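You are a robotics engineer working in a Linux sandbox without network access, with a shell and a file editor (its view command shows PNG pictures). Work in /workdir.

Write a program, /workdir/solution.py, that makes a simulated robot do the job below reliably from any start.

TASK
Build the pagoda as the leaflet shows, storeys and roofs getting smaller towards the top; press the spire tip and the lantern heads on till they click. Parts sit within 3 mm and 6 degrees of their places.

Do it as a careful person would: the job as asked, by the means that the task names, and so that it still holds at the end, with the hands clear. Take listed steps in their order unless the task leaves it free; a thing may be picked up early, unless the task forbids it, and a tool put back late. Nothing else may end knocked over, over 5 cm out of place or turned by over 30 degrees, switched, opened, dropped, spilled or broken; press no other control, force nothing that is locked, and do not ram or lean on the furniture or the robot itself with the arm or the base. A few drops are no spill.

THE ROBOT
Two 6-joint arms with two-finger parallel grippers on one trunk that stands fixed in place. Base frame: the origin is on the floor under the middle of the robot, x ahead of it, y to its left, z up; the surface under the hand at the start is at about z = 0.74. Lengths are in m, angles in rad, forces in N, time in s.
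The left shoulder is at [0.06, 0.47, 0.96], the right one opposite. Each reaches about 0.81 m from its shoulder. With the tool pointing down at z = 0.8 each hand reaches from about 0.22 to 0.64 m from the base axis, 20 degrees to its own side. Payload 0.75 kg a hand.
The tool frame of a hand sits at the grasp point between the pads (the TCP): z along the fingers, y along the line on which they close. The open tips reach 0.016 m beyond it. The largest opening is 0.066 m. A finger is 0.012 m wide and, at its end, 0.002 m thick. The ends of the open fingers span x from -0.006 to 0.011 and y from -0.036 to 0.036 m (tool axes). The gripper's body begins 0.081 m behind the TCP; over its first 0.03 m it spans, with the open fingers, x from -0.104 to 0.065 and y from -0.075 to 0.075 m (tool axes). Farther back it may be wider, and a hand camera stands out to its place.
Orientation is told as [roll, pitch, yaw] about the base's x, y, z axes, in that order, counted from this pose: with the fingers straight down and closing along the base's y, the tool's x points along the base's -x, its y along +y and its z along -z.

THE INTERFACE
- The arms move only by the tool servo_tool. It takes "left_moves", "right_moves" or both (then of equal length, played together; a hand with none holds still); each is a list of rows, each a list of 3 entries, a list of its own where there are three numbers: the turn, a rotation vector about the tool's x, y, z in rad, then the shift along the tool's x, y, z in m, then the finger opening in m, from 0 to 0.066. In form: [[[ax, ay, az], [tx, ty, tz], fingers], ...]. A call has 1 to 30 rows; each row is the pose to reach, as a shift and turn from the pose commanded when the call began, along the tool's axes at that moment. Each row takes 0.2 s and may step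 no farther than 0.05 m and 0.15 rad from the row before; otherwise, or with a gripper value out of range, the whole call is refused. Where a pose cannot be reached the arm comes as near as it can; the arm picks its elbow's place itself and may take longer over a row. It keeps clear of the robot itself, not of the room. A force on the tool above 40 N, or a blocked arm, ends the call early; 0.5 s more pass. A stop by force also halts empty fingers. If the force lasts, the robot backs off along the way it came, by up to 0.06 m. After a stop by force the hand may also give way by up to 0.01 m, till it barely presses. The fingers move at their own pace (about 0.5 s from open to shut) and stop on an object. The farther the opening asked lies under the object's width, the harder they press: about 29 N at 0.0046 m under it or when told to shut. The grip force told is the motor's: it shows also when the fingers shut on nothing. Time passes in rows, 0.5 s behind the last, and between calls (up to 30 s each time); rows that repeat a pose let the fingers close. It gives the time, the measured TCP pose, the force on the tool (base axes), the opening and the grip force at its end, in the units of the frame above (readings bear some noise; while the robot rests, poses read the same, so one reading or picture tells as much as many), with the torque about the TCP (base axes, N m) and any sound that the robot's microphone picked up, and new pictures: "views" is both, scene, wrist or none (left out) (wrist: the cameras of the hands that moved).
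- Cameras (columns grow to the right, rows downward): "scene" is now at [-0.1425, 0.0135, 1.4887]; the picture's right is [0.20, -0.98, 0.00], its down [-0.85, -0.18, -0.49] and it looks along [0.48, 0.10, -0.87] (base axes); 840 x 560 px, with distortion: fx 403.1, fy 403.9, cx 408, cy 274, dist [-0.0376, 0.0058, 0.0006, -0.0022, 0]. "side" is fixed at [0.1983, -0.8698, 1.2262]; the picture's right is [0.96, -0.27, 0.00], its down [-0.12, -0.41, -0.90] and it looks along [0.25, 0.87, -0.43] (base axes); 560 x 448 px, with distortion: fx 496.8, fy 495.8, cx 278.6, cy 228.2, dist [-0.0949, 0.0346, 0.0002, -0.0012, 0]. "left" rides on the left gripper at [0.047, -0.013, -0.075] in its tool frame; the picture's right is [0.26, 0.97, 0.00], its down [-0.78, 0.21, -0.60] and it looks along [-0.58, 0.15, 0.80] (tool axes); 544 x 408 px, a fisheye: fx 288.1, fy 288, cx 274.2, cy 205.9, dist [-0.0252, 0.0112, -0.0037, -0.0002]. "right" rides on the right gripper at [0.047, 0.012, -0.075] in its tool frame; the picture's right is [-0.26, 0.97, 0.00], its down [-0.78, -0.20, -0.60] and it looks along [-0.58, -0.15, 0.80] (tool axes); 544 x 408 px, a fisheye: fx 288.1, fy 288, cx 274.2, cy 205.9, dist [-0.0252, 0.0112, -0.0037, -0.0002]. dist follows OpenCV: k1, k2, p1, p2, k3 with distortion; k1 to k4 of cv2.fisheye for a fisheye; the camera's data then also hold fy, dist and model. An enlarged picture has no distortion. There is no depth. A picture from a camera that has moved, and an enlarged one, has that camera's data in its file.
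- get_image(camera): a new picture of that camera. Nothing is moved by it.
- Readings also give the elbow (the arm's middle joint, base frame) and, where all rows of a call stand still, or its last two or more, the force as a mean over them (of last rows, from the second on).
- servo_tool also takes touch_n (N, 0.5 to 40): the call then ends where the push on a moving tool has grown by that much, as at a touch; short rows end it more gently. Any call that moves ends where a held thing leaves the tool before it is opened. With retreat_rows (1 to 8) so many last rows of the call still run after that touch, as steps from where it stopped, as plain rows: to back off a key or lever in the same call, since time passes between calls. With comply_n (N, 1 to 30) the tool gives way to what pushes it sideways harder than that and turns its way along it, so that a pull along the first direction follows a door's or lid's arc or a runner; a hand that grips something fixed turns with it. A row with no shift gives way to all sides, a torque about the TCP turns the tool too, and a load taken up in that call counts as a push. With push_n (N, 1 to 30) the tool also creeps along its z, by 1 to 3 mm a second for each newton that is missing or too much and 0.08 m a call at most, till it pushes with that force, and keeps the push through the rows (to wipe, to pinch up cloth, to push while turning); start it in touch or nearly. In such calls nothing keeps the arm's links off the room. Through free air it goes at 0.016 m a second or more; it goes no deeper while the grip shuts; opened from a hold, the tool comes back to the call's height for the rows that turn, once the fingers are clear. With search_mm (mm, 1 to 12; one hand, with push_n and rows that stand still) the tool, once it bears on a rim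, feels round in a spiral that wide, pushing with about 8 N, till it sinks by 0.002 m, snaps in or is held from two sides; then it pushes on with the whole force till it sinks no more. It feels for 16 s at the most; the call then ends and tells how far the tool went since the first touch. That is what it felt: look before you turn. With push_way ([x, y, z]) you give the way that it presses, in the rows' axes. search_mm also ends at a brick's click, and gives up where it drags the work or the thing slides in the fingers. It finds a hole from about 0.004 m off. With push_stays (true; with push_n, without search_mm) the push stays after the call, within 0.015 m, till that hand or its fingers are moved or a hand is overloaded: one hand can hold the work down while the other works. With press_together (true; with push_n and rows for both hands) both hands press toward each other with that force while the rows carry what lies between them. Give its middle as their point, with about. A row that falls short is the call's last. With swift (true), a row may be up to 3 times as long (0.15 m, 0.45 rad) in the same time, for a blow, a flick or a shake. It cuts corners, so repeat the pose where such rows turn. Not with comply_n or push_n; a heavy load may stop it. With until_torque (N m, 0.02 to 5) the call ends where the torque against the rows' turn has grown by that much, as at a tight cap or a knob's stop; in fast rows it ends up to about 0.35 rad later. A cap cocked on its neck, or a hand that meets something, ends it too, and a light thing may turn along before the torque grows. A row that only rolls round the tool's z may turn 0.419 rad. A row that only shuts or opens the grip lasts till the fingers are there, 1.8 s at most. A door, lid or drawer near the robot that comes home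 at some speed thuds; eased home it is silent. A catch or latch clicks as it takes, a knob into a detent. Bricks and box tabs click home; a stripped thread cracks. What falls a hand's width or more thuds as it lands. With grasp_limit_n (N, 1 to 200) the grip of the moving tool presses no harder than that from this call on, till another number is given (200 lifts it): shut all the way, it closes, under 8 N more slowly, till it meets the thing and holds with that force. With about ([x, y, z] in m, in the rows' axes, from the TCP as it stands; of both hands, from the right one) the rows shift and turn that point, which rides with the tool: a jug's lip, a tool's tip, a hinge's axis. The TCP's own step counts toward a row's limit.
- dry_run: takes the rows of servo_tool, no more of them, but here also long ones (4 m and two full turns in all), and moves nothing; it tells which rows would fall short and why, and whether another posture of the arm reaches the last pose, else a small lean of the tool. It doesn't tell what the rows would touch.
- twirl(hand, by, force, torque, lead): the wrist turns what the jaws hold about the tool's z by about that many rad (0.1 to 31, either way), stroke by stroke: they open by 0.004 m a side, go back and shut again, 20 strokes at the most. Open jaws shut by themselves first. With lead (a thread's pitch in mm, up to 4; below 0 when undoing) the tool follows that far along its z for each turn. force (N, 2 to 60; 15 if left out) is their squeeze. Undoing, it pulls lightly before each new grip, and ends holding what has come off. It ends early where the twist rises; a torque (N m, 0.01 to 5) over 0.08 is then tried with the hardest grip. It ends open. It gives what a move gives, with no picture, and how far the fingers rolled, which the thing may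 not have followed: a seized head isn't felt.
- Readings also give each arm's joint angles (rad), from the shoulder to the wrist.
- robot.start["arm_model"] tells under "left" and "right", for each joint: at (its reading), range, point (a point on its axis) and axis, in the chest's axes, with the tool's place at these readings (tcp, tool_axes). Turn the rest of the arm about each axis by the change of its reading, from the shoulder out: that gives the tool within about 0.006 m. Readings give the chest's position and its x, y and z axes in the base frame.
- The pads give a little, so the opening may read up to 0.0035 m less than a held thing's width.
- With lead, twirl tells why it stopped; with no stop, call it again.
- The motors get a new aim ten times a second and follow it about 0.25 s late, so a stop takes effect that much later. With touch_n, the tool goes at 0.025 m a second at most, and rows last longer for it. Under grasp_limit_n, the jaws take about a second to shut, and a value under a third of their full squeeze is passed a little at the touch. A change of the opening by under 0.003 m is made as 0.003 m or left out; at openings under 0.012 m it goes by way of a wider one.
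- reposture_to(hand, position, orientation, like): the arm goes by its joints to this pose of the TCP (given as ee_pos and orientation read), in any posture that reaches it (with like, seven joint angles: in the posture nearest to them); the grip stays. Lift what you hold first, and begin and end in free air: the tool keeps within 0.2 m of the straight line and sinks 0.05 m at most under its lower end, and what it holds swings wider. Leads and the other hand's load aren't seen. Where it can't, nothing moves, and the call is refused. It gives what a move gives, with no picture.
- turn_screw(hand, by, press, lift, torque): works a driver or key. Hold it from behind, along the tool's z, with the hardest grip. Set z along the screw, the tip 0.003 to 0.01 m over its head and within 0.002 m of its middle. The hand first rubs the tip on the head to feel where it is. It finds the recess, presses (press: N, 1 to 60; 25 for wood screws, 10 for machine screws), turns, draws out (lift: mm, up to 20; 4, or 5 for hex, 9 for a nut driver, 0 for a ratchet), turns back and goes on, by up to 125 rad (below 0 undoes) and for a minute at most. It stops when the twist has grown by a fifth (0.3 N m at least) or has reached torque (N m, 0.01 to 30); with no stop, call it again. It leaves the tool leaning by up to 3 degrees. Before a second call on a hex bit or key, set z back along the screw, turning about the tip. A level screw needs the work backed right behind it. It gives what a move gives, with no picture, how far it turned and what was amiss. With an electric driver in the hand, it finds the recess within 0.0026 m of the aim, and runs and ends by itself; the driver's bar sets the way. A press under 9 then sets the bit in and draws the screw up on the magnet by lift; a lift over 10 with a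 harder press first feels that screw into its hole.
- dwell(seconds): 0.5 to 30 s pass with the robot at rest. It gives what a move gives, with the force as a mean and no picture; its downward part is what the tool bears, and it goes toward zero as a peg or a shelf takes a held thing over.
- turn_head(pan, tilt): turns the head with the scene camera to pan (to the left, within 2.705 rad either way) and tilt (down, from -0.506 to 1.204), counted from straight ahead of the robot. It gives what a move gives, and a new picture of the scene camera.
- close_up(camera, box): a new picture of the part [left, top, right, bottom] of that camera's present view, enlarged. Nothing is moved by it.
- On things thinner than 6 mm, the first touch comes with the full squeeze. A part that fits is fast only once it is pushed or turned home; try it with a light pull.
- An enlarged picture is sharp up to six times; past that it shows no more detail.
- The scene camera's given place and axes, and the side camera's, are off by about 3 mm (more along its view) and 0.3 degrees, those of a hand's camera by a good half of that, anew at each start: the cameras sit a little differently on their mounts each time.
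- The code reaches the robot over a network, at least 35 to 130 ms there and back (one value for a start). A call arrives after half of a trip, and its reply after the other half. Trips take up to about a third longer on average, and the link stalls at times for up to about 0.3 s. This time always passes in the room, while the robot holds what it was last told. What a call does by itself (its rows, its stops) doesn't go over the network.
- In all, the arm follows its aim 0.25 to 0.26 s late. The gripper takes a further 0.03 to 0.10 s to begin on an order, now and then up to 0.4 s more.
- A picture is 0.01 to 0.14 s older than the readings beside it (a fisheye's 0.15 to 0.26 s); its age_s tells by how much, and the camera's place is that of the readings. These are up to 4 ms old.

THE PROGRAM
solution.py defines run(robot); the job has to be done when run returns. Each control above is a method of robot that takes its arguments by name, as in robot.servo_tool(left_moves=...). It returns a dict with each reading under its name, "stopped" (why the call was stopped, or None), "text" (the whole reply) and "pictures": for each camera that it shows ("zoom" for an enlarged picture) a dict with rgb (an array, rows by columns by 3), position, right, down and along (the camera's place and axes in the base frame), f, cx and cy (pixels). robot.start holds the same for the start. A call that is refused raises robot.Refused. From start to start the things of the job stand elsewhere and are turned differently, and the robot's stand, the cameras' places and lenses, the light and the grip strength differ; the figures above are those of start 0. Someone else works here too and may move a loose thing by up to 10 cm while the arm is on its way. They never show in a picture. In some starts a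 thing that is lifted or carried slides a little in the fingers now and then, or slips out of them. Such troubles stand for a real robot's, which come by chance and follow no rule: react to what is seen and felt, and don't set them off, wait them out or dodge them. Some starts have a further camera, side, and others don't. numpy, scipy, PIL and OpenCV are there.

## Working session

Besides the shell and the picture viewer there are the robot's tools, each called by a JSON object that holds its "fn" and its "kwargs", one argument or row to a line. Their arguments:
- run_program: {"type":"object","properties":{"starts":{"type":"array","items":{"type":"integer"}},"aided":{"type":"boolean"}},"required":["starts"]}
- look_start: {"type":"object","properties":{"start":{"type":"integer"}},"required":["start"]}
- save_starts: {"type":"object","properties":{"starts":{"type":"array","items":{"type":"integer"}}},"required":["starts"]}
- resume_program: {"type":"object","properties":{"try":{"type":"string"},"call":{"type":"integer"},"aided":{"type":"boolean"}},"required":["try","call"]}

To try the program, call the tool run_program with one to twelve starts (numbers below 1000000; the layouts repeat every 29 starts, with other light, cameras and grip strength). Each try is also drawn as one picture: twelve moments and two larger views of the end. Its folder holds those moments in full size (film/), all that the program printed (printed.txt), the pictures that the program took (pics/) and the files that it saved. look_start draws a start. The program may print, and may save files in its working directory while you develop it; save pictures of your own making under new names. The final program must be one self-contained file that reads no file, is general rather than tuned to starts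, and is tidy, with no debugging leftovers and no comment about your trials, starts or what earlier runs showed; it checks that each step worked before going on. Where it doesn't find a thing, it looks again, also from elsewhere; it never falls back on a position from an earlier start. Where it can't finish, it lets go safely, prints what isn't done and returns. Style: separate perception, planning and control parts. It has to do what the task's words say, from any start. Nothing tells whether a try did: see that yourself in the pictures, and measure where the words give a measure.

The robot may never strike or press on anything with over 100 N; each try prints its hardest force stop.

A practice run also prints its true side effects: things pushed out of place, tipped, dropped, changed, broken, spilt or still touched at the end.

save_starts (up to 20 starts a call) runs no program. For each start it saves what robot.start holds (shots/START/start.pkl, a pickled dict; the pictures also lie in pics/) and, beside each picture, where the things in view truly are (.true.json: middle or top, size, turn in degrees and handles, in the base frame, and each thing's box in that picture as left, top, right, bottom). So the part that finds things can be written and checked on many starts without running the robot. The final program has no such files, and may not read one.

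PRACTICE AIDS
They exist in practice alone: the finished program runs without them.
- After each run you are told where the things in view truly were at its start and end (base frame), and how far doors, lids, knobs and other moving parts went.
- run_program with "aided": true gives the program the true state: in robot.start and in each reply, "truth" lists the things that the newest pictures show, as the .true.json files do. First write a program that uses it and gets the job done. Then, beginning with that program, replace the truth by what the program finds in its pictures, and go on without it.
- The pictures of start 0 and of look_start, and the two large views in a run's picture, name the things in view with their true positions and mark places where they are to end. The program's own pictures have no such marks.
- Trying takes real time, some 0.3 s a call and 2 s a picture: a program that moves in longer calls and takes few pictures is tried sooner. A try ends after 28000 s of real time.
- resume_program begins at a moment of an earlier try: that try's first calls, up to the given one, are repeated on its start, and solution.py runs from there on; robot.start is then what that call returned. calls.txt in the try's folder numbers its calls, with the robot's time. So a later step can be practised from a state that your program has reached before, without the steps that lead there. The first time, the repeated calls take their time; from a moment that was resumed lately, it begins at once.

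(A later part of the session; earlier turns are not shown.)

```bash
cd /workdir; cat dev/debug.py; timeout 250 python dev/ng.py 035_start72 824 spire
```

```text
# ---------------- dev hooks ----------------
import pickle, time, os, traceback, copy
np.seterr(all='ignore'); np.set_printoptions(precision=2,suppress=True,linewidth=200)
LOG=open('log.txt','w'); T0=time.time(); N=[0]; LOOK=[0]; TRUTH=[None]; CALLS=[]; MATCH={}; NOBS=[0]
def log(*a):
    LOG.write(f'[{N[0]:4d} {time.time()-T0:5.0f}] '+' '.join(str(x) for x in a)+'\n'); LOG.flush()
_print=print
def print(*a): log('PRINT',*a); _print(*a)
def wrap(cls,name):
    def deco(f):
        old=getattr(cls,name); setattr(cls,name,lambda self,*a,**k:f(old,self,*a,**k))
    return deco
TN={'pagoda base':'base','stone stairs':'stairs','spire':'spire','spire ring':'ring'}
for i,o in enumerate('first second third fourth fifth'.split()): TN[o+' storey']=f'storey {i+1}'; TN[o+' roof']=f'roof {i+1}'
@wrap(Rig,'call')
def _(old,s,control,**k):
    N[0]+=1; t=time.time(); r=old(s,control,**k)
    if r.get('truth'): TRUTH[0]=r['truth']
    if control in('servo_tool','reposture_to'):
        side=k.get('hand') or ('left' if 'left_moves' in k else 'right')
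        CALLS.append(dict(n=N[0],side=side,rows=len(k.get(side+'_moves',[])),q=s.world.belief.readings[side].copy(),F=r[side+'_ft_force'],Fm=r.get(side+'_mean force'),w=r[side+'_grip_width'],t=r['time'],dt=time.time()-t))
        s.reply=r
    extra=[l for l in r['text'].split('\n') if not l.strip().startswith(('time','left_','right_','chest','head pan','left joints','right joints','truth','stops so far')) and len(l)<400 and control in('servo_tool','reposture_to') and l.strip()]
    if r['stopped'] or extra: log('REPLY',r['stopped'],extra)
    return r
@wrap(Arm,'send')
def _(old,s,*a,**k):
    try: old(s,*a,**k)
    finally: CALLS[-1].update(aim=s.aim.copy(),back=s.backwards.copy())
@wrap(Arm,'set_aim')
def _(old,s,*a,**k):
    try: old(s,*a,**k)
    finally: CALLS[-1].update(aim=s.aim.copy(),back=s.backwards.copy())
def overlay(w,view,scale):
    im=cv2.resize(view.rgb.clip(0,255).astype(np.uint8),None,fx=scale,fy=scale,interpolation=cv2.INTER_CUBIC)
    for n in sorted(w.things):
        for p in (w.outline(view,n).pixels+.5)*scale-.5: cv2.circle(im,tuple(int(x*16) for x in p),14,(0,255,255) if MATCH.get(n) else (255,0,255),-1,cv2.LINE_AA,4)
    return im
@wrap(World,'observe')
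def _(old,s,view,name,*a,**k):
    NOBS[0]+=1
    before=s.belief.relative(view.camera,name)[0]; m=old(s,view,name,*a,**k); MATCH[name]=m
    if m: m.moved=norm(spot(m.pose,kind_of(name).shape.centre)-spot(before,kind_of(name).shape.centre))*1e3
    return m
def snapshot(w): return copy.deepcopy((w.belief.__dict__,w.things,w.table,w.opening,w.last_seen_from))
@wrap(World,'update')
def _(old,s,view,*a,**k):
    MATCH.clear(); NOBS[0]=0; LOOK[0]+=1; pre=snapshot(s); t=time.process_time(); r=old(s,view,*a,**k)
    log(f'  look{LOOK[0]} {view.camera} f{view.focal[0]:.0f} {time.process_time()-t:.1f}s x{NOBS[0]//max(1,len(MATCH))}:',', '.join(f'{n} {m.support:.2f}/{m.count}/{m.moved:.1f}/s{m.surprise:.0f}' if m else n+' NO' for n,m in MATCH.items()),'MISSING' if r[1] else '',r[1] or '')
    v=copy.copy(view); v._grain={}; v.image=v.glare=None; v.rgb=cv2.imencode('.png',view.rgb.clip(0,255).round().astype(np.uint8))[1]
    pickle.dump(dict(view=v.__dict__,pre=pre,post=snapshot(s),truth=TRUTH[0],n=N[0],args=(a,k),seated=set(s.seated)),open(f'look{LOOK[0]}.pkl','wb'))
    return r
def truth_error(w,name):
    c=spot(w.pose(name),kind_of(name).shape.centre); ts=[t for t in TRUTH[0] or () if TN.get(t['name'])==(name if not name.startswith('ring') else 'ring')]
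    if not ts: return None
    t=min(ts,key=lambda t:norm(c-t['centre'])); M=w.pose(name); f=kind_of(name).folds
    return short(np.r_[(c-t['centre'])*1e3,0 if f==ROUND else (np.degrees(np.arctan2(M[1,0],M[0,0]))-t['yaw']+180/f)%(360/f)-180/f]),t['tilt']
def desc(h):
    T=h.pose@h.grip; return f'{h.side} {(T[:3,3]*1e3).round()} lean{np.degrees(np.arccos(np.clip(-T[2,2],-1,1))):.0f} o{h.opening*1e3:.0f} q{inverse(h.side,T)}'
def dump_state(s):
    pickle.dump((snapshot(s.world),{h:(a.aim,a.grip,a.lags,a.backwards) for h,a in s.arms.items()},{c:dict(v.__dict__,rgb=None,image=None,glare=None,_grain={}) for c,v in s.rig.views.items()},(s.failures,s.rig.clicked,s.waiting,s.world.seated,s.tried)),open(f'state{N[0]}.pkl','wb'))
@wrap(Builder,'press_home')
def _(old,s,step):
    log('PRESS',step.part); dump_state(s); old(s,step)
@wrap(Builder,'push_on')
def _(old,s,arm,step,*a):
    r=old(s,arm,step,*a); log('  push_on',r,'pin in part',short(spot(invert(s.world.pose(step.part)),mouth(s.world,step))*1e3),'tilt %.0f'%np.degrees(s.misfit(step)[2])); return r
@wrap(Builder,'search')
def _(old,s,step):
    log('SEARCH',step.part); dump_state(s); old(s,step)
@wrap(Builder,'judge')
def _(old,s,step):
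    log('  seat',step.part,short(untwist(invert(seat_pose(s.world,step))@s.world.pose(step.part))[:3]*1e3),'tilt %.1f'%np.degrees(np.arccos(min(1,s.world.pose(step.part)[2,2]))),'truth err',truth_error(s.world,step.part))
    old(s,step)
for nm in ('pick','put_down','mount'):
    def f(old,s,x,hold,*a,nm=nm):
        name=getattr(x,'part',x); log(nm.upper(),name,desc(hold),*['skew %.0f'%(v/DEG) for v in a if v]); dump_state(s)
        old(s,x,hold,*a)
    wrap(Builder,nm)(f)
U=np.array([1e3]*3+[1/DEG]*3)
def short(v,d=1): return '['+' '.join(f'{x:.{d}f}' for x in v)+']'
@wrap(Arm,'approach')
def _(old,s,goal,point,*a):
    tr=[]; st=s.step
    def step(*a): st(*a); tr.append(s.error(goal,point)*U)
    s.step=step
    try: old(s,goal,point,*a)
    finally: del s.step; log('  approach up',*[short(t[:3]) for t in tr if abs(t[2])<4.5],'n',len(tr),'tilt',short(tr[-1][3:]) if tr else '')
@wrap(Arm,'lower')
def _(old,s,goal,point,*a,**k):
    tr=[]; st=s.set_aim
    def step(*a): st(*a); tr.append(short(s.error(goal,point)[:3]*1e3)+str(round(s.rig.reply[s.side+'_ft_force'][2])))
    s.set_aim=step
    try: h=old(s,goal,point,*a,**k)
    finally: del s.set_aim; log('  lower',*tr,'tilt',short((s.error(goal,point)*U)[3:]))
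    return h
@wrap(World,'grasp')
def _(old,s,side,name,grip):
    g=s.pose(name)@grip; T=s.pose(side+' hand'); log('  grasp w%.1f'%((s.opening[side]-kind_of(name).width)*1e3),short(untwist(invert(g@shift(*PINCH))@T@shift(*PINCH))*U)); old(s,side,name,grip)
@wrap(Arm,'press')
def _(old,s,goal,point,*b):
    tr=[]; st=s.set_aim
    def send(*a,**k): st(*a,**k); tr.append(short(-s.error(goal,point)[:3]*1e3)+str(round(s.force))+'*'*(s.rig.task in s.rig.clicked)+('w%.0f'%(s.world.opening[s.side]*1e3) if not s.world.held(s.side) else ''))
    s.set_aim=send
    try: old(s,goal,point,*b)
    finally: del s.set_aim; log('  press y%.0f x%.0f'%tuple(np.degrees(np.arcsin(s.tool[2,:2]))),short(s.reading,2),*tr)
@wrap(World,'reconsider')
def _(old,s,view,name,*a):
    before=s.pose(name); t=time.process_time(); r=old(s,view,name,*a)
    if r: log('  RECONSIDERED',name,view.camera,short(spot(s.pose(name),kind_of(name).shape.centre)*1e3,0),'tilt %.0f -> %.0f'%tuple(np.degrees(np.arccos(np.clip([before[2,2],s.pose(name)[2,2]],-1,1)))),'%.2f'%(MATCH[name].support if MATCH.get(name) else 0))
    return r
@wrap(World,'enter')
def _(old,s,view,name,*a):
    old(s,view,name,*a); m=MATCH.get(name)
    if N[0]>13 or not m or m.support<.65 or (s.pose(name)[2,2]<.99 and name!='tip'): log('  ENTER',name,view.camera,short(spot(s.pose(name),kind_of(name).shape.centre)*1e3,0),'tilt %.0f'%np.degrees(np.arccos(np.clip(s.pose(name)[2,2],-1,1))),'%.2f'%(m.support if m else 0))
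@wrap(Builder,'survey')
def _(old,s,*a,**k):
    t=time.process_time(); old(s,*a,**k); log('SURVEY missing',[n for n in EVERYTHING if n not in s.world.things],f'{time.process_time()-t:.0f}s')
RECOVERS=[0]
@wrap(Builder,'recover')
def _(old,s,*a,**k):
    RECOVERS[0]+=1; log('RECOVER'); dump_state(s)
    if RECOVERS[0]>MAX_RECOVER: raise SystemError('too many recoveries')
    old(s,*a,**k)
def restore(b,path):
    snap,arms,views,*more=pickle.load(open(path,'rb')); w=b.world
    if more: b.failures,b.rig.clicked,b.waiting,w.seated,b.tried=(*more[0],set())[:5]; b.failures=Counter(b.failures)
    w.belief.__dict__,w.things,w.table,op,w.last_seen_from=snap
    b.rig.take(b.rig.robot.start)
    for h,a in b.arms.items(): a.aim,a.grip,a.lags,a.backwards=arms[h]
    for c,d in views.items(): v=View.__new__(View); v.__dict__=d; v.glare=np.zeros((4,4),np.uint8); b.rig.views[c]=v
def run(robot):
    try:
        global RESUME
        if isinstance(RESUME,list):
            RESUME=min(RESUME,key=lambda p:sum(norm(pickle.load(open(p,'rb'))[0][0]['readings'][h]-inverse(h,read_pose(robot.start,h))) for h in SIDES)); log('RESUME',RESUME)
        if RESUME: robot.start['pictures']=pickle.load(open('/workdir/shots/0/start.pkl','rb'))['pictures']
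        b=Builder(robot)
        if RESUME: restore(b,RESUME); b.begin=lambda:None; N[0]=int(RESUME.split('state')[-1][:-4])
        if SKIP: b.steps=[x for x in b.steps if not x.part.startswith(SKIP)]
        if STOP_AT: b.steps=b.steps[:[s.part for s in b.steps].index(STOP_AT)+1]
        globals().get('SETUP',lambda b:0)(b)
        b.build(); b.finish()
    except BaseException: print(traceback.format_exc()[-900:])
    pickle.dump(CALLS,open('calls.pkl','wb')); print(f'calls {N[0]} looks {LOOK[0]} real {time.time()-T0:.0f}s cpu {time.process_time():.0f}s')
cost inf [] 42.13320207595825
spire [ 0.478 -0.176  0.745] 2.899514427795786 base [0.466 0.189 0.741]
  near parts tray 0.095 [ 0.448 -0.086  0.74 ] -0.0
  near ring 1 0.074 [ 0.443 -0.241  0.74 ] 1.0
  near ring 2 0.142 [ 0.403 -0.056  0.746] -4.0
  near ring 3 0.111 [ 0.547 -0.264  0.74 ] -4.0
state 0 final [ 0.793 10.732] posture [ 0.492 10.391]
    left 0.5 lean 15.0 [-0.67  0.44  1.18  0.23  1.4   2.04] [{}, {'self': np.float64(3.2)}]
    left 0.5 lean 15.0 [-0.56  0.37  1.29 -0.02  1.22  0.09] [{}, {'self': np.float64(3.1)}]
    left 0.5 lean 15.0 [-0.59  0.37  1.29  0.06  1.23 -0.22] [{}, {'self': np.float64(3.0)}]
    left 0.5 lean 15.0 [-0.54  0.38  1.28 -0.1   1.24  0.39] [{}, {'self': np.float64(3.0)}]
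    left 0.5 lean 15.0 [-0.56  0.36  1.27 -0.02  1.25  0.09] [{}, {'self': np.float64(2.9)}]
    left 0.5 lean 15.0 [-0.59  0.36  1.26  0.06  1.26 -0.22] [{}, {'self': np.float64(2.5)}]
    right 10.4 lean 90.0 [0.92 1.05 0.73 2.24 0.34 0.87] [{}, {'self': np.float64(3.3)}]
    right 10.9 lean 90.0 [0.93 1.08 0.7  2.23 0.33 0.88] [{'roof 5': np.float64(1.9)}, {'roof 5': np.float64(1.3), 'self': np.float64(3.3)}]
    right 11.0 lean 90.0 [0.93 1.06 0.68 2.12 0.31 1.  ] [{}, {'self': np.float64(2.2)}]
    right 11.9 lean 90.0 [ 1.11  1.13  0.59 -1.86  0.47 -1.25] [{}, {'self': np.float64(3.3)}]
    right 18.5 lean 90.0 [ 0.92  1.04  0.73  2.21  0.33 -2.23] [{}, {'self': np.float64(3.3)}]
    right 19.0 lean 90.0 [ 0.93  1.07  0.69  2.2   0.32 -2.22] [{'roof 5': np.float64(2.6)}, {'roof 5': np.float64(2.6), 'self': np.float64(3.3)}]
state 1 final [  inf 0.474] posture [  inf 0.229]
    right 0.2 lean 0.0 [ 0.62  0.74  1.31 -0.    1.1  -1.26] [{}, {'self': np.float64(3.0)}]
    right 0.2 lean 0.0 [ 0.62  0.74  1.31 -0.    1.1  -1.  ] [{}, {'self': np.float64(3.0)}]
    right 0.2 lean 0.0 [ 0.62  0.73  1.32 -0.    1.09 -1.52] [{}, {'self': np.float64(2.8)}]
    right 0.2 lean 0.0 [ 0.62  0.74  1.3  -0.    1.1  -0.74] [{}, {'self': np.float64(3.0)}]
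    right 0.2 lean 0.0 [ 0.61  0.74  1.31 -0.    1.1   1.34] [{}, {'self': np.float64(2.8)}]
    right 0.2 lean 0.0 [ 0.61  0.74  1.31 -0.    1.1   1.08] [{}, {'self': np.float64(2.8)}]
```

```bash
cd /workdir; ls -t dev/*.py | head -50 | tr '\n' ' '; echo; grep -l "plan(" dev/*.py; sed -n '/^class Kind/,$p' src/s1_models.py
```

```text
dev/endv.py dev/pv.py dev/tp.py dev/mem.py dev/debug.py dev/rp3.py dev/rp2.py dev/rp.py dev/tipfit.py dev/rfit4.py dev/rfit3.py dev/rfit2.py dev/rfit.py dev/att.py dev/pr.py dev/common.py dev/cl.py dev/sup.py dev/lk2.py dev/m1.py dev/d5.py dev/t1.py dev/d4.py dev/door.py dev/drift.py dev/d3.py dev/d2.py dev/ng3.py dev/d1.py dev/x9.py dev/reach.py dev/ng2.py dev/ng.py dev/c15.py dev/x8.py dev/c14.py dev/c13.py dev/fr.py dev/x7.py dev/t5.py dev/ed.py dev/c12.py dev/x6.py dev/c11.py dev/c10.py dev/x5.py dev/f2.py dev/x4.py dev/x3.py dev/c9.py 
dev/d5.py
dev/mem.py
dev/ng3.py
class Kind:
    """A type of thing. Its first `usual` rests are those it is normally found in; it is pressed on at `knob`.

    It may be off level by about `wobble` degrees on the floor, and by `play` degrees in its seat.
    A `reversible` thing has the same shape at both ends. A fit with less support than `faintest` isn't believed.
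    """
    shape: Shape
    colours: tuple
    folds: int = 1
    width: float = 0.0
    grips: np.ndarray = None
    attitudes: tuple = (np.eye(4),)
    usual: int = 1
    wobble: float = 0.2
    play: float = 0.4
    knob: float = 0.0
    reversible: bool = False
    faintest: float = 0.4
    rests: list = field(init=False)
    turns: np.ndarray = field(init=False)

    def __post_init__(self):
        self.rests = resting(self.shape, *self.attitudes)
        self.turns = spin(2, np.arange(self.folds) * 2 * np.pi / self.folds)

    def headings(self, rest):
        """The turns about the upright, in even steps, that make a difference to a thing in this rest."""
        return spin(2, np.arange(ROUND // self.folds if abs(rest[2, 2]) > 0.99 else ROUND) * 2 * np.pi / ROUND)

    def tumbles(self, steepest):
        """Attitudes in even steps, up to a tilt, that make a difference to this thing."""
        return np.array([spin(2, way) @ spin(1, tilt) @ spin(2, turn - way)
                         for tilt in np.arange(0, min(steepest, 90 if self.reversible else 180) + 1, 18) * DEG
                         for way in np.linspace(0, 2 * np.pi, int(1.5 + 19 * np.sin(tilt)), endpoint=False)
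                         for turn in np.arange(0, 359 / self.folds, 22.5) * DEG])

    def about_middle(self, slide, turn):
        """Covariance of a thing that may be shifted, and turned about its middle, in any direction."""
        carry = adjoint(shift(*self.shape.centre))
        return carry @ spread(slide, slide, slide, turn, turn, turn) @ carry.T

    def looseness(self, rest, slide):
        """Covariance of a thing at rest whose place along the floor is known to so many millimetres."""
        carry = adjoint(invert(rest))
        return carry @ spread(slide, slide, 0.2 + 0.7 * self.wobble, self.wobble, self.wobble, 5) @ carry.T


ROUND = 24
HOLDERS = ((-115, -35, 12, 6.8, 15), (-115, 20, 12, 6.8, 15), (30, -90, 10, 4.9, 20))
UPRIGHT, LYING, UPSIDE_DOWN = spin(1, np.array([0, 90, 180]) * DEG)
KINDS = {
    "base": Kind(base_shape(), ("grass", "stone"), wobble=0.05),
    "leaflet": Kind(leaflet_shape(), ("paper",)),
    "roof tray": Kind(tray_shape(340, 270), ("tray",), 2),
    "parts tray": Kind(tray_shape(320, 260, HOLDERS), ("tray",)),
    "stairs": Kind(stairs_shape(), ("stone",), 1, 0.032,
                   np.vstack([grips((19, 21), 3.5, 1), grips((19, 21), 3.5, 3)])),
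    "post": Kind(Shape().lathe((6, 0), (6, 30)).lathe((3.5, 30), (3.5, 37.5), (2.5, 39), rims=(0, 2)),
                 ("stone",), ROUND, 0.012, np.vstack([grips((24,), 5), grips((23,), 2.5)]), (UPRIGHT, LYING),
                 play=2.2, faintest=0.28),
    "head": Kind(Shape().lathe((10.5, 0), (10.5, 11.5), rims=(0,)).circle(10.6, 4.6).circle(10.6, 8.6)
                 .lathe((12.45, 11.45), (12.45, 13), (3, 19), (2, 23)), ("stone", "gold"), ROUND, 0.025,
                 grips((8, 10, 12), 5), (UPRIGHT, spin(1, 80 * DEG), spin(1, 136 * DEG)), knob=19),
    "spire": Kind(Shape().lathe((2.8, 0), (4, 2), (4, 60), (2.8, 62), rims=(0, 3)), ("gold",), ROUND,
                  0.008, np.vstack([grips((28, 50), 6), grips((36,), 2.5)]), (UPRIGHT, LYING), wobble=1.5,
                  play=1.4, reversible=True),
    "ring": Kind(Shape().lathe((11.5, 0), (11.5, 12)).circle(4.45, 0).circle(4.45, 12).circle(11.7, 4.5)
                 .circle(11.7, 7.5), ("gold",), ROUND, 0.023, grips((6.3, 8, 9.5), 3.5), (UPRIGHT, LYING),
                 play=1.0, reversible=True),
    "tip": Kind(Shape(Shape().circle(4, 19).circle(1, 24)).lathe((9, 0), (9, 13), (4, 19), (1, 24), rims=(0, 1))
                .circle(4, 0), ("gold",), ROUND, 0.018, grips((8, 10), 4), (LYING, UPRIGHT, spin(1, 126 * DEG)), 3,
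                wobble=0.8, knob=19.5, faintest=0.36),
}
for level in range(5):
    KINDS[f"storey {level + 1}"] = Kind(storey_shape(56 - 5 * level), ("red",), 4, (56 - 5 * level) * MM,
                                        grips((13,), 6), (UPRIGHT, LYING, UPSIDE_DOWN), reversible=True)
    KINDS[f"roof {level + 1}"] = Kind(roof_shape(112 - 10 * level, level == 4), ("slate",), 4, 0.0237,
                                      grips((31.5,), 6) if level == 4 else grips((27.5, 29, 30.5), 3.5), wobble=2.5)
```

```bash
cd /workdir; sed -n '1,/^class Kind/p' src/s1_models.py | sed -n '/^def hand_shape/,$p'; cat dev/ng3.py dev/reach.py dev/t5.py | head -90; for d in runs/0[2-3]*_start*; do n=${d##*start}; s=$(ls $d | grep state | sort -V | head -1); [ -n "$s" ] && echo $((n%29)) $d/$s; done | sort -n | awk '{a[$1]=$2} END{for(k=0;k<29;k++)print k,a[k]}' | tr '\n' ';'
```

```text
def hand_shape(opening):
    """The gripper in the tool's axes. Only the fingers have edges: they calibrate the hand camera."""
    shape = Shape()
    for sign in (-1, 1):
        toe, heel, back, front, toe_out, heel_out, back_out, front_out, eye, eye_back, eye_front = (
            finger_point(sign, opening, *where) for where in (
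                (9.1, 15.5), (-0.8, 15.5), (-24, -50), (20, -40), (9.1, 15.5, 1.6), (-0.8, 15.5, 1.6),
                (-24, -50, 22), (20, -40, 20.7), (2.55, -3.6), (-15.8, -55), (13.1, -42)))
        for a, b in ((toe, heel), (heel, back), (toe, front), (toe_out, front_out), (eye, eye_back),
                     (eye, eye_front)):
            shape.line(a, b)
        shape.solid(toe, heel, back, front, toe_out, heel_out, back_out, front_out)
        shape.solid(*[finger_point(sign, opening, x, z, outward) for outward in (0, 22) for x, z in (
            (20, -41), (29, -50), (30, -58), (22, -82), (-18, -82), (-26, -55))])
    shape.solid(rectangle(60, 150, -82), rectangle(70, 150, -115))
    shape.solid(rectangle(50, 46, -83, x=-80), rectangle(90, 46, -150, x=-60))
    return shape.solid(rectangle(60, 50, -115), rectangle(60, 50, -220))


def hand_probes(opening):
    """Balls (x, y, z, radius) that cover the gripper, with a safety margin that grows away from the tips."""
    balls = []
    for sign, z in itertools.product((-1, 1), (15.5, 11, 6, 0, -8, -18, -30, -42, -55, -70)):
        rise = 15.5 - max(z, -50)
        for x in np.linspace(-0.8 - 0.355 * rise, 9.1 + 0.2 * rise + 7 * (z < -45), 3):
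            balls += [finger_point(sign, opening, x, z, outward) + [0.05 * rise]
                      for outward in (0, min(1.6 + 0.35 * rise, 22))]
    balls += [[x, y, -98, 22] for x in (-17, 17) for y in (-60, -30, 0, 30, 60)]
    balls += [[53, y, -83, 19] for y in (-10, 10)] + [[-80, 0, -108, 36], [-55, 0, -128, 32]]
    balls += [[0, 0, z, 42] for z in (-135, -170, -205)]
    return np.array(balls) * MM


def grips(heights, depth, quarter=0):
    """Tool poses on a part: all leans about the closing line, camera to either side, at several heights."""
    return np.array([spin(2, quarter * np.pi / 2) @ shift(z=height * MM) @ spin(1, lean * DEG) @ TOOL_DOWN
                     @ shift(-3.6 * MM, 0, (depth - 15.5) * MM)
                     for height in heights for lean in range(-165, 181, 15)])


def resting(shape, *attitudes):
    """Poses in which the shape lies on the plane z = 0, with its centre over the origin."""
    return [shift(*-spot(pose, shape.centre)[:2], -apply(pose, shape.corners)[:, 2].min()) @ pose
            for pose in attitudes]


@dataclass(eq=False)
class Kind:
__name__='x'
exec(open('/workdir/dev/ng.py').read())
steps=leaflet_steps()
for run,n,name in (('029_start25',306,'storey 5'),('029_start17',48,'post 2'),('023_start8',343,'storey 1')):
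    w=load_state(run,n); step=[s for s in steps if s.part==name][0]; t=time.time()
    if n==306: step.support='base'; step.seat=shift(0,.025,.03)
    r=plan(w,steps,step,False)
    if r is None: print(run,'none',time.time()-t); continue
    take,put,last=r.first_leg(); T=take.pose@take.grip
    print(run,r.name,r.aside,r.skew/DEG,r.cost,r.legs,take.side,take.opening,inverse(take.side,T),put.pose[:3,3],time.time()-t)
exec(open('/workdir/dev/common.py').read())
import json
def best(kind,pose):
    r=Route.__new__(Route); r.kind=kind; r.grips=kind.grips; r.local=kind.turns@kind.grips[:,None]
    return r.posture_costs(pose[None],HOVER)[0].min((1,2))
rows=[]
for s in range(29):
    th=json.load(open(f'/workdir/shots/{s}/pics/000_scene.true.json'))['things']
    for t in th:
        n=TN.get(t['name'])
        if n in (None,'base'): continue
        k=kind_of(n); pose=shift(*t['centre'][:2],t['foot_top_z'][0])@spin(2,t['yaw']*DEG)@k.rests[0]
        c=best(k,pose); rows.append((c.min(),s,n,t['centre'][:2],t['yaw'],c))
rows.sort(key=lambda r:-r[0])
for r in rows[:25]: print(r)
print(len(rows))
for n in ('storey 3','stairs','roof 1','ring'):
    k=kind_of(n); print(n)
    for y in np.arange(-.5,.6,.05):
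        print('%5.2f'%y,end=' ')
        for x in np.arange(.25,.82,.03):
            cs=[best(k,shift(x,y,.74)@spin(2,a*DEG)@k.rests[0]).min() for a in (range(0,90,15) if k.folds==4 else range(0,360,30) if k.folds==1 else [0])]
            f=np.mean(np.array(cs)<12); print('%3s'%('.' if f==1 else '#' if f==0 else int(f*10)),end='')
        print()
# replay looks offline: t5.py run k...
exec(open('/workdir/dev/common.py').read())
ims=[]
for k in map(int,sys.argv[2:]):
    w,v,d=load_look(sys.argv[1],k,'pre'); L=[]; ob=w.observe
    def obs(view,name,*a,**kw):
        m=ob(view,name,*a,**kw); L.append(f'{name} {m.support:.2f}/{m.count}' if m else name+' NO'); return m
    w.observe=obs; t=time.time(); r=w.update(v,*d['args'][0],**d['args'][1]); print(k,'%.1fs'%(time.time()-t),', '.join(L),r[1]); ims.append(overlay(w,v,label=False))
save(ims,3)
0 runs/031_start0/state12.pkl;1 runs/031_start1/state12.pkl;2 runs/035_start60/state13.pkl;3 runs/031_start3/state13.pkl;4 runs/033_start4/state1195.pkl;5 runs/035_start63/state13.pkl;6 runs/030_start6/state13.pkl;7 runs/030_start7/state13.pkl;8 runs/031_start8/state13.pkl;9 runs/030_start9/state13.pkl;10 runs/030_start10/state13.pkl;11 runs/030_start11/state13.pkl;12 runs/031_start12/state13.pkl;13 runs/031_start13/state12.pkl;14 runs/035_start72/state13.pkl;15 runs/031_start15/state13.pkl;16 runs/035_start74/state13.pkl;17 runs/034_start46/state13.pkl;18 runs/034_start47/state13.pkl;19 runs/034_start48/state13.pkl;20 runs/035_start78/state13.pkl;21 ;22 runs/035_start80/state13.pkl;23 ;24 runs/028_start24/state208.pkl;25 runs/029_start25/state13.pkl;26 ;27 runs/029_start27/state13.pkl;28 runs/035_start86/state13.pkl;
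```

```bash
cd /workdir; sed -n '/^class World/,$p' src/s3_world.py
```

```text
class World:
    """What is known of the arms, the cameras and the things on the table, and how pictures change it."""

    def __init__(self, cameras):
        self.belief = Belief()
        self.things, self.seated, self.mirages, self.table = set(), set(), [], WORK_AREA
        self.opening, self.hands, self.last_seen_from = {}, {}, {}
        self.belief.put("scene", None, np.eye(4), spread(3, 3, 4, 0.3, 0.3, 0.3))
        for side, (tool, camera) in cameras.items():
            self.belief.put(f"{side} arm", None, tool, JOINT_ERROR)
            self.belief.put(f"{side} hand", f"{side} arm", np.eye(4), TOOL_ERROR)
            self.belief.put(side, f"{side} hand", invert(tool) @ camera, spread(1.2, 1.2, 2, 0.15, 0.15, 0.15))
            self.last_seen_from[side] = tool
        self.pose = self.belief.pose

    def read_arm(self, side, q, opening):
        self.belief.read_joints(side, q)
        if abs(opening - self.opening.get(side, -1)) > 0.2 * MM:
            self.opening[side], self.hands[side] = opening, hand_shape(opening)

    def joints(self, side):
        return inverse(side, self.pose(f"{side} hand"))

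    def age_arms(self):
        """What is known of a hand's error holds only near the posture it was learnt in."""
        for side in SIDES:
            tool = forward(side, self.belief.readings[side])
            way = untwist(invert(self.last_seen_from[side]) @ tool)
            distance = norm(way[:3]) + 0.1 * norm(way[3:])
            if distance > 0.3 * MM:
                self.belief.fade(f"{side} hand", np.exp(-(distance / 0.25) ** 2 / 2 - 0.003), TOOL_ERROR)
                self.last_seen_from[side] = tool

    def held(self, side):
        return next((name for name in self.things if self.belief.parent[name] == f"{side} hand"), None)

    def mounted(self, name):
        return name in self.things and self.belief.parent[name] == "base"

    def loose(self, name):
        return name in self.things and self.belief.parent[name] is None

    def dismiss(self, name):
        """A close look hasn't shown a thing, so what the head camera sees at that place may be a mirage."""
        self.things.remove(name)
        self.mirages.append((kind_of(name), spot(self.pose(name), kind_of(name).shape.centre)))

    def grasp(self, side, name, grip):
        """The fingers have closed on a part: it is now between their middles and square to them."""
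        hand = f"{side} hand"
        self.belief.attach(name, hand)
        off = untwist(invert(grip @ shift(*PINCH)) @ invert(self.belief.local[name]) @ shift(*PINCH))
        centred = invert(grip @ shift(*PINCH) @ twist(off * [1, 0, 1, 0, 1, 0]) @ shift(*-PINCH))
        self.belief.loosen(name, self.in_hand(name, 0.3, 3, 0.3, 3, 1, 3))
        self.belief.constrain(hand, name, centred, self.in_hand(name, 30, 0.25, 30, 0.7, 30, 0.5))

    def in_hand(self, name, *deviations):
        """Covariance of a held part from deviations in the tool's axes, about the fingertips."""
        carry = adjoint(invert(self.belief.local[name]) @ shift(*PINCH))
        return carry @ spread(*deviations) @ carry.T

    def on_floor(self, name, *deviations):
        """Covariance of a part from deviations in the base's axes."""
        carry = adjoint(invert(self.pose(name)) @ shift(*self.pose(name)[:3, 3]))
        return carry @ spread(*deviations) @ carry.T

    def rest_on_floor(self, name):
        """A part that was let go has sunk into its nearest rest."""
        pose, kind = self.pose(name), kind_of(name)
        rest = max(kind.rests, key=lambda each: -abs(each[2, 2] - pose[2, 2]))
        if abs(rest[2, 2]) < 0.9:
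            pose = pose @ spin(2, np.arctan2(-pose[2, 1], -pose[2, 0]))
        self.belief.put(name, None, self.grounded(kind, pose, rest), kind.looseness(rest, 8))

    def grounded(self, kind, pose, rest):
        """The pose near this one in which a thing has this rest on the floor."""
        footing = pose @ invert(rest)
        height = self.floor(footing[None, :2, 3])[0] if kind.shape.radius < 0.1 else TABLE
        return shift(*footing[:2, 3], height) @ spin(2, np.arctan2(footing[1, 0], footing[0, 0])) @ rest

    def seat(self, name, support, pose):
        """A part stands in its seat, which is at this pose, and may lean within its play."""
        seat, play = invert(self.pose(support)) @ pose, kind_of(name).play
        self.belief.put(name, "base", invert(self.pose("base")) @ pose, spread(5, 5, 5, 8, 8, 5))
        self.belief.constrain(support, name, seat, spread(0.3, 0.3, 0.4, play, play, 1))
        self.belief.loosen("base", spread(0.3, 0.3, 0, 0, 0, 0.2))
        self.seated.add(name)

    def relocate_base(self, view):
        """Searches for a base that was moved; what stands on it has gone along."""
        carried = {name for name in self.things if self.mounted(name)}
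        self.things -= carried | {"base"}
        self.detect(view, ["base"])
        self.things |= carried | {"base"}

    def floor(self, places):
        """Height of the table, a tray or the base at places (x, y)."""
        points = np.c_[places, np.zeros(len(places))]
        height = np.full(len(places), TABLE)
        for name, half, y, z in (("roof tray", (170, 135), 0, 6), ("parts tray", (160, 130), 0, 6),
                                 ("base", (83, 88), 0, 14), ("base", (42, 42), 25, 30)):
            if name in self.things:
                local = apply(invert(self.pose(name)), points + TABLE * UP)[:, :2] / MM - [0, y]
                height[(abs(local) < half).all(1)] = TABLE + z * MM
        return height

    def screens(self, view, point, radius, skip=()):
        """The shapes that may hide a ball given in the camera's axes, with their poses and margins."""
        to_camera = invert(self.pose(view.camera))
        found = [(kind_of(name).shape, to_camera @ self.pose(name), -0.8 * MM)
                 for name in sorted(self.things) if name not in skip]
        for side in SIDES:
            own = side == view.camera
            found.append((self.hands[side], to_camera @ self.pose(f"{side} hand"), (0.5 if own else 2.5) * MM))
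            found += [] if own else [(FOREARM_SHAPE, to_camera @ frame, 0.0)
                                     for frame in links(side, self.joints(side))[1:3]]
        near = []
        for shape, pose, grow in found:
            centre = spot(pose, shape.centre)
            along = np.clip(centre @ point / (point @ point), 0, 1)
            if norm(centre - along * point) < shape.radius + radius:
                near.append((shape, pose, grow))
        return near

    @contextlib.contextmanager
    def imagining(self, side, tool):
        """For a moment, believes the hand to be elsewhere."""
        real = self.belief.local[f"{side} arm"]
        self.belief.local[f"{side} arm"] = tool @ invert(self.belief.local[f"{side} hand"])
        yield
        self.belief.local[f"{side} arm"] = real

    @contextlib.contextmanager
    def without(self, names):
        """For a moment, believes these things to be gone."""
        real = self.things
        self.things = real - set(names)
        yield
        self.things = real

    def outline(self, view, name):
        shape, pose = kind_of(name).shape, invert(self.pose(view.camera)) @ self.pose(name)
        return Outline(view, shape, pose, self.screens(view, spot(pose, shape.centre), shape.radius, [name]))

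    def calibrate(self, view):
        """Finds where a hand's camera sits, from the open fingers in its picture."""
        side = view.camera
        pose, jacobian = self.belief.relative(side, f"{side} hand")
        cov = jacobian @ self.belief.cov @ jacobian.T + spread(0.15, 0.15, 0.15, 0.03, 0.03, 0.03)
        match = best_match(view, self.hands[side], pose, cov, [])
        if match and match.support > 0.25:
            self.belief.absorb(jacobian, cov, untwist(invert(pose) @ match.pose), match.information)

    def match(self, view, name, doubt=0.0):
        """Looks for a thing near where it is believed to be; doubt widens the search.

        The thinner a thing is, the less its size in the picture is trusted to tell its distance.
        """
        shape = kind_of(name).shape
        pose, jacobian = self.belief.relative(view.camera, name)
        depth = np.r_[spot(pose, shape.centre) @ pose[:3, :3] * 0.08 * MM / shape.corners[:, 0].max(), 0, 0, 0]
        cov = (jacobian @ self.belief.cov @ jacobian.T + spread(0.12, 0.12, 0.12, 0.1, 0.1, 0.1)
               + np.outer(depth, depth) + doubt)
        screens = self.screens(view, spot(pose, shape.centre), shape.radius, [name])
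        return best_match(view, shape, pose, cov, screens), pose, jacobian, cov

    def doubt(self, name):
        """Which node has moved if a thing was nudged or has slid in the fingers, and the covariance of that."""
        node = "base" if name in self.seated else name
        parent, wobble = self.belief.parent[node], min(kind_of(node).wobble, 0.5)
        if parent is None:
            return node, self.on_floor(node, 4, 4, 0.3, wobble, wobble, 5)
        if parent == "base":
            return node, self.on_floor(node, 3, 3, 2, 6, 6, 2)
        return node, self.in_hand(node, 3, 0.5, 3, 2, 8, 1)

    def observe(self, view, name, least=None, doubtful=False):
        """Updates the belief from one thing in a picture. Returns the match, or None if it isn't convincing.

        A doubtful thing is also looked for farther off; only a clear fit may move the base that way.
        """
        self.age_arms()
        least = least or kind_of(name).faintest
        match, pose, jacobian, cov = self.match(view, name)
        if doubtful:
            node, doubt = self.doubt(name)
            carry = jacobian[:, self.belief.slot[node]]
            wider = self.match(view, name, carry @ doubt @ carry.T)
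            found, needed = wider[0], max(least, match.support + 0.08 if match else 0)
            if found and found.support > needed and (node != "base" or found.count > 40 and found.support > 0.55):
                self.belief.loosen(node, doubt)
                match, pose, jacobian, cov = wider
        if match is None or match.support < least or match.surprise > 60:
            return None
        self.belief.absorb(jacobian, cov, untwist(invert(pose) @ match.pose), match.information)
        return match

    def update(self, view, doubtful=()):
        """Observes the things that a picture should show. Returns those it shows, and those plainly missing.

        A false fit of the first thing would spoil all others, so a poor outcome is tried anew with another first.
        """
        self.age_arms()
        outlines = {name: self.outline(view, name) for name in sorted(self.things)}
        weights = {name: len(outline) * min(outline.scale.mean() / SHARP, 1) ** 3
                   for name, outline in outlines.items() if len(outline) >= 12}
        names, best = sorted(weights, key=lambda name: -weights[name]), (-np.inf, self.belief.saved(), {})
        for first in names[:4]:
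            before = self.belief.saved()
            matches = {name: self.observe(view, name, doubtful=name in doubtful)
                       for name in dict.fromkeys([first, *names])}
            quality = sum(weights[name] * match.support for name, match in matches.items() if match)
            if quality > 1.02 * best[0]:
                best = quality, self.belief.saved(), matches
            self.belief.restore(before)
            if quality > 0.7 * sum(weights.values()):
                break
        self.belief.restore(best[1])
        seen = {name for name, match in best[2].items() if match}
        return seen, {name for name in set(names) - seen if outlines[name].scale.mean() > 0.75 * SHARP
                      and len(outlines[name]) > max(25, 0.6 * outlines[name].total)}

    def suppose(self, view, name, pose, pin):
        """Tries whether a thing that has gone stands on the base at about this pose, or leans on its pin."""
        self.belief.put(name, "base", invert(self.pose("base")) @ pose, spread(2, 2, 3, 5, 5, 3))
        if self.observe(view, name, 0.6):
            self.things.add(name)
        if pin is not None:
            self.reconsider(view, name, pin)
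        return name in self.things

    def reconsider(self, view, name, pin=None):
        """Tries whether a thing lies quite differently, about its middle or on a pin; tells if that fits better."""
        kind, parent, now = kind_of(name), self.belief.parent[name], self.match(view, name)[0]
        with self.without([name]):
            if pin is None:
                match = self.tumbled(view, kind, spot(self.pose(name), kind.shape.centre), loose=parent is None)
            else:
                match = self.tumbled(view, kind, pin, PIN_INSIDE * UP, loose=False)
            if match is None or match.visible < 0.5 or match.support < 0.55:
                return False
            if parent is None and self.overlaps(kind, self.pose(view.camera) @ match.pose):
                return False
        if now and name in self.things and (match.support < now.support + 0.1 or match.evidence < 1.15 * now.evidence):
            return False
        self.enter(view, name, parent, self.pose(view.camera) @ match.pose, kind.about_middle(3, 4))
        return True

    def enter(self, view, name, parent, pose, cov):
        """Takes in a thing that a picture shows at about this pose."""
        kind = kind_of(name)
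        if name.startswith("storey") and upside_down(view, kind.width, invert(self.pose(view.camera)) @ pose):
            flip = shift(*2 * kind.shape.centre) @ UPSIDE_DOWN
            pose, cov = pose @ flip, adjoint(flip) @ cov @ adjoint(flip).T
        self.belief.put(name, parent, invert(self.pose(parent)) @ pose, cov)
        self.things.add(name)
        self.observe(view, name, 0.2)

    def floor_grid(self, view, step, height=0.0):
        """A grid of places over the table, where the picture shows them, and whether it does."""
        places = np.stack(np.meshgrid(*[np.arange(a, b, step) for a, b in self.table.T]), -1)
        points = np.c_[places.reshape(-1, 2), self.floor(places.reshape(-1, 2)) + height]
        seen = apply(invert(self.pose(view.camera)), points).reshape(*places.shape[:2], 3)
        return places, view.pixels(seen), view.shows(seen)

    def find_table(self, view):
        """The table is the largest patch of the colour that prevails in front of the robot."""
        places, pixels, shown = self.floor_grid(view, 0.005)
        hues, light = lookup(view.hues(), pixels), lookup(view.rgb, pixels).mean(-1)
        near = shown & (abs(places - [0.5, 0.15]) < [0.18, 0.55]).all(-1) & (light > 40)
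        samples = hues[near][::20]
        wood = samples[(norm(samples[:, None] - samples, axis=-1) < 0.09).sum(1).argmax()]
        alike = shown & (norm(hues - wood, axis=-1) < 0.16)
        alike &= light > 0.55 * np.median(light[alike])
        labels = cv2.connectedComponents(cv2.morphologyEx(alike.astype(np.uint8), cv2.MORPH_OPEN, np.ones((3, 3))))[1]
        top = labels == np.bincount(labels[labels > 0]).argmax()
        xs, ys = places[0, top.sum(0) > 0.1 * top.sum(0).max(), 0], places[top.sum(1) > 0.1 * top.sum(1).max(), 0, 1]
        self.table = np.array([[xs.min(), ys.min()], [xs.max(), ys.max()]])

    def colour_cast(self, view, hues, free):
        """How the hues of this picture differ from the nominal ones, judged by the bare table and trays."""
        places, pixels, shown = self.floor_grid(view, 0.01)
        shown &= lookup(free, pixels) > 0
        raised = self.floor(places[shown]) > TABLE
        casts = lookup(hues, pixels)[shown] - np.where(raised[:, None], HUES["tray"][:2], HUES["wood"][:2])
        casts = casts[::1 + len(casts) // 600]
        agreeing = norm(casts[:, None] - casts, axis=-1) < 0.07
        return casts[agreeing[agreeing.sum(1).argmax()]].mean(0) if len(casts) else np.zeros(2)

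    def colour_seeds(self, view, kind, like, free, count):
        """Places on the floor where the picture has a patch of the kind's colour that nothing known explains."""
        radius = kind.shape.radius
        height = spot(kind.rests[0], kind.shape.centre)[2]
        places, pixels, shown = self.floor_grid(view, np.clip(radius / 5, 0.003, 0.02), height)
        if not shown.any():
            return []
        distance = np.median(norm(np.c_[places[shown], np.full(shown.sum(), TABLE)] - self.pose(view.camera)[:3, 3],
                                  axis=1))
        width = 0.4 * radius * view.focal[0] / distance
        shrink = max(1.0, width / 4)
        small = cv2.resize(np.dstack([like, free]), None, fx=1 / shrink, fy=1 / shrink, interpolation=cv2.INTER_AREA)
        near, around = (lookup(cv2.GaussianBlur(small, (0, 0), k * width / shrink), pixels / shrink) for k in (1, 3))
        score = shown * (near[..., 0] - (radius < 0.04) * near[..., 1] * around[..., 0] / (around[..., 1] + 0.01))
        return peaks(places[score > 0.03], score[score > 0.03], 0.75 * radius, count)

    def edge_seeds(self, view, kind, rests, free, count):
        """Places on the floor where the picture has unexplained edges like those the kind would have there."""
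        to_camera, height = invert(self.pose(view.camera)), self.pose(view.camera)[2, 3] - TABLE
        places, pixels, shown = self.floor_grid(view, 0.002, spot(kind.rests[0], kind.shape.centre)[2])
        width = 1 + int(0.8 * kind.shape.radius * view.focal[0] / height)
        busy = lookup(cv2.blur(norm(view.grain(0), axis=2) * free, (width, width)) * free, pixels)[shown]
        busiest = np.argsort(-busy)[:min(30000, len(busy) // 3)]
        places, pixels = places[shown][busiest], pixels[shown][busiest]
        blocks, scores = places // (0.13 * height) @ [1, 1000], np.zeros(len(places))
        for block in np.unique(blocks):
            members = np.nonzero(blocks == block)[0]
            middle = members[norm(places[members] - places[members].mean(0), axis=1).argmin()]
            footing = to_camera @ shift(*places[middle], self.floor(places[None, middle])[0])
            for attitude in np.vstack([kind.headings(rest) @ rest for rest in rests]):
                outline = Outline(view, kind.shape, footing @ attitude, [])
                if len(outline) >= 10:
                    moved = outline.pixels + (pixels[members] - pixels[middle])[:, None]
                    support = outline.support(view, moved, 1.2 * MM * outline.scale.mean()) * lookup(free, moved)
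                    scores[members] = np.maximum(scores[members], support.mean(1))
        return peaks(places[scores > 0.05], scores[scores > 0.05], 0.75 * kind.shape.radius, count)

    def resting_fits(self, view, kind, seeds, rests, draws):
        """Fits of a kind that rests on the floor at its seeds, as (match, pose, covariance)."""
        shape, to_camera, found = kind.shape, invert(self.pose(view.camera)), []
        for place in seeds:
            footing = self.grounded(kind, shift(*place), np.eye(4))
            screens = self.screens(view, spot(to_camera @ footing, shape.centre), 1.5 * shape.radius)
            tries = []
            for rest in rests:
                cov = kind.looseness(rest, 0.24 * shape.radius / MM)
                for yaw in kind.headings(rest)[:1 if kind is KINDS["leaflet"] else None]:
                    tries += [(score, pose, blur, rest, cov) for score, pose, blur in
                              guesses(view, shape, to_camera @ footing @ yaw @ rest, cov, screens, 2, draws)]
            for _, pose, blur, rest, cov in sorted(tries, key=lambda entry: -entry[0])[:5]:
                if match := refine(view, shape, pose, pose, cov, screens, blur):
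                    found.append((match, self.grounded(kind, invert(to_camera) @ match.pose, rest),
                                  kind.looseness(rest, 8)))
        return found

    def tumbled(self, view, kind, point, pivot=None, loose=True):
        """The best fit of a kind that has its pivot, or else its middle, near a point; None if there is none.

        A loose thing may be tilted any way and rests on something; any other only leans.
        """
        shape, size = kind.shape, kind.shape.radius / MM
        pivot, slide = (shape.centre, 0.16 * size) if pivot is None else (pivot, 1.3)
        place = invert(self.pose(view.camera)) @ shift(*point)
        screens = self.screens(view, place[:3, 3], 1.5 * shape.radius + norm(pivot - shape.centre))
        tries = [guess for attitude in kind.tumbles(180 if loose else 54) for guess in guesses(
            view, shape, place @ attitude @ shift(*-pivot), kind.about_middle(slide, 5), screens, 1,
            300 if loose else 800)]
        matches = [best_match(view, shape, pose, kind.about_middle(slide / 2, 6), screens, 2)
                   for _, pose, _ in sorted(tries, key=lambda entry: -entry[0])[:16]]
        match = max(filter(None, matches), key=lambda each: each.support * min(1.0, 0.4 + each.visible), default=None)
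        if match and loose:
            return best_match(view, shape, self.settled(view, shape, match.pose), kind.about_middle(1, 2), screens, 2)
        return match

    def settled(self, view, shape, pose):
        """A pose in a camera's axes, slid along the line of sight to where the shape rests on something."""
        ray, slides = spot(pose, shape.centre), np.arange(-0.05, 0.05, 0.001)
        poses = np.array([shift(*slide * ray / norm(ray)) @ pose for slide in slides])
        points = apply(self.pose(view.camera) @ poses, np.vstack([shape.corners, shape.points[::3]]))
        gap = np.min([points[..., 2] - TABLE] + [kind_of(name).shape.distance(apply(invert(self.pose(name)), points))
                                                 for name in self.things], axis=(0, 2))
        return poses[np.argmin(abs(gap) + 0.1 * abs(slides))]

    def unexplained(self, view, names):
        """The pixels over the table that neither these things nor the hands fill."""
        mask = np.zeros(view.size[::-1], np.float32)

        def fill(points, value):
            points = points[view.shows(points, -view.size.max())]
            if len(points) > 2:
                cv2.fillConvexPoly(mask, cv2.convexHull(view.pixels(points).astype(np.int32)), value)

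        places = self.floor_grid(view, 0.01)[0].reshape(-1, 2)
        fill(apply(invert(self.pose(view.camera)), np.c_[places, np.full(len(places), TABLE)]), 1)
        shapes = [(kind_of(name).shape, name) for name in names] + [(self.hands[s], f"{s} hand") for s in SIDES]
        for shape, node in shapes:
            for corners in shape.pieces:
                fill(apply(self.belief.relative(view.camera, node)[0], corners), 0)
        return mask

    def overlaps(self, kind, pose):
        """Whether a thing at this pose would stand inside another. Only slim things fit into the trays' holders."""
        core = apply(pose, kind.shape.centre + 0.7 * (kind.shape.corners - kind.shape.centre))
        core = np.vstack([core, core.mean(0)])
        for name in self.things:
            local = apply(invert(self.pose(name)), core)
            if not name.endswith("tray"):
                if kind_of(name).shape.distance(local).min() < -1.5 * MM:
                    return True
            elif "tray" in kind.colours:
                if norm(local[-1, :2]) < 0.2:
                    return True
            elif name == "parts tray":
                if any(norm(local[-1, :2] / MM - [x, y]) < radius + 0.3 * kind.width / MM and kind.width / MM > 2 * bore
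                       for x, y, radius, bore, _ in HOLDERS):
                    return True
        return False

    def credit(self, view, kind, pose):
        """How far a find is trusted: less for each mirage at its place, and not if it is tiny in a hand's picture."""
        centre = spot(pose, kind.shape.centre)
        if view.camera != "scene":
            return float(kind.shape.radius / norm(centre - self.pose(view.camera)[:3, 3]) > 0.06)
        return 0.8 ** sum(other is kind and norm(place - centre) < 0.012 for other, place in self.mirages)

    def candidates(self, view, kind, like, free, effort, count):
        """Places where a picture may show a thing of a kind, as (score, pose, covariance)."""
        shape, rests = kind.shape, kind.rests if effort == 2 else kind.rests[:kind.usual]
        core = shape.centre + 0.7 * (shape.outline(np.array([1.0, 0, 0]))[0] - shape.centre)

        def score(match):
            colour = lookup(like, view.pixels(apply(match.pose, core))[None]).mean()
            return match.support * min(1.0, 0.3 + 2 * colour) * min(1.0, 0.4 + match.visible) * (match.visible > 0.4)

        seeds = self.colour_seeds(view, kind, like, free, count)
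        if shape.radius < 0.03 and (effort or kind is KINDS["post"]):
            seeds += self.edge_seeds(view, kind, rests, free, count // 2)
        found = [(score(match), pose, cov) for match, pose, cov in
                 self.resting_fits(view, kind, seeds, rests, 3000 if effort == 1 else 1000)]
        if effort == 2 and found and kind.grips is not None:
            middles = [spot(self.grounded(kind, shift(*place), rests[0]), shape.centre) for place in seeds[:2]]
            middles += peaks(np.array([spot(pose, shape.centre) for _, pose, _ in found]),
                             np.array([entry[0] for entry in found]), shape.radius, 3)
            for match in filter(None, (self.tumbled(view, kind, middle) for middle in middles)):
                found.append((0.85 * score(match), self.pose(view.camera) @ match.pose, kind.about_middle(3, 4)))
        return found

    def detect_group(self, view, hues, missing, effort):
        """Enters the best fits for the missing things of one group; tells whether there was any."""
        free = self.unexplained(view, [name for name in self.things if not name.endswith("tray")
                                       and (name != "base" or effort < 2)])
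        balanced, found, before = hues - self.colour_cast(view, hues, free).astype(np.float32), [], len(self.things)
        for kind in dict.fromkeys(map(kind_of, missing)):
            like = likeness(balanced, kind.colours, 1.5 if effort else 1.0) * free
            count = (3 if kind.shape.radius > 0.1 else 8 + len(missing)) * (2 if effort else 1)
            found += [(*entry, kind) for entry in self.candidates(view, kind, like, free, effort, count)]
        least = (0.6, 0.55, 0.45)[effort]
        found = [(score * self.credit(view, kind, pose), pose, cov, kind) for score, pose, cov, kind in found]
        for score, pose, cov, kind in sorted(found, key=lambda entry: -entry[0]):
            name = next((name for name in missing if kind_of(name) is kind and name not in self.things), None)
            if name and score > least and not self.overlaps(kind, pose):
                self.enter(view, name, None, pose, cov)
                if score < 0.7 and kind.grips is not None:
                    self.reconsider(view, name)
                least = max(least, 0.7 * score)
        return len(self.things) > before

    def detect(self, view, wanted):
        """Searches a picture for things. Effort 1 takes colours less strictly; effort 2 also tries all attitudes."""
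        hues = view.hues()
        for effort, group in itertools.product(range(3), SEARCH_ORDER):
            while missing := [name for name in group if name in wanted and name not in self.things]:
                if not self.detect_group(view, hues, missing, effort):
                    break
```

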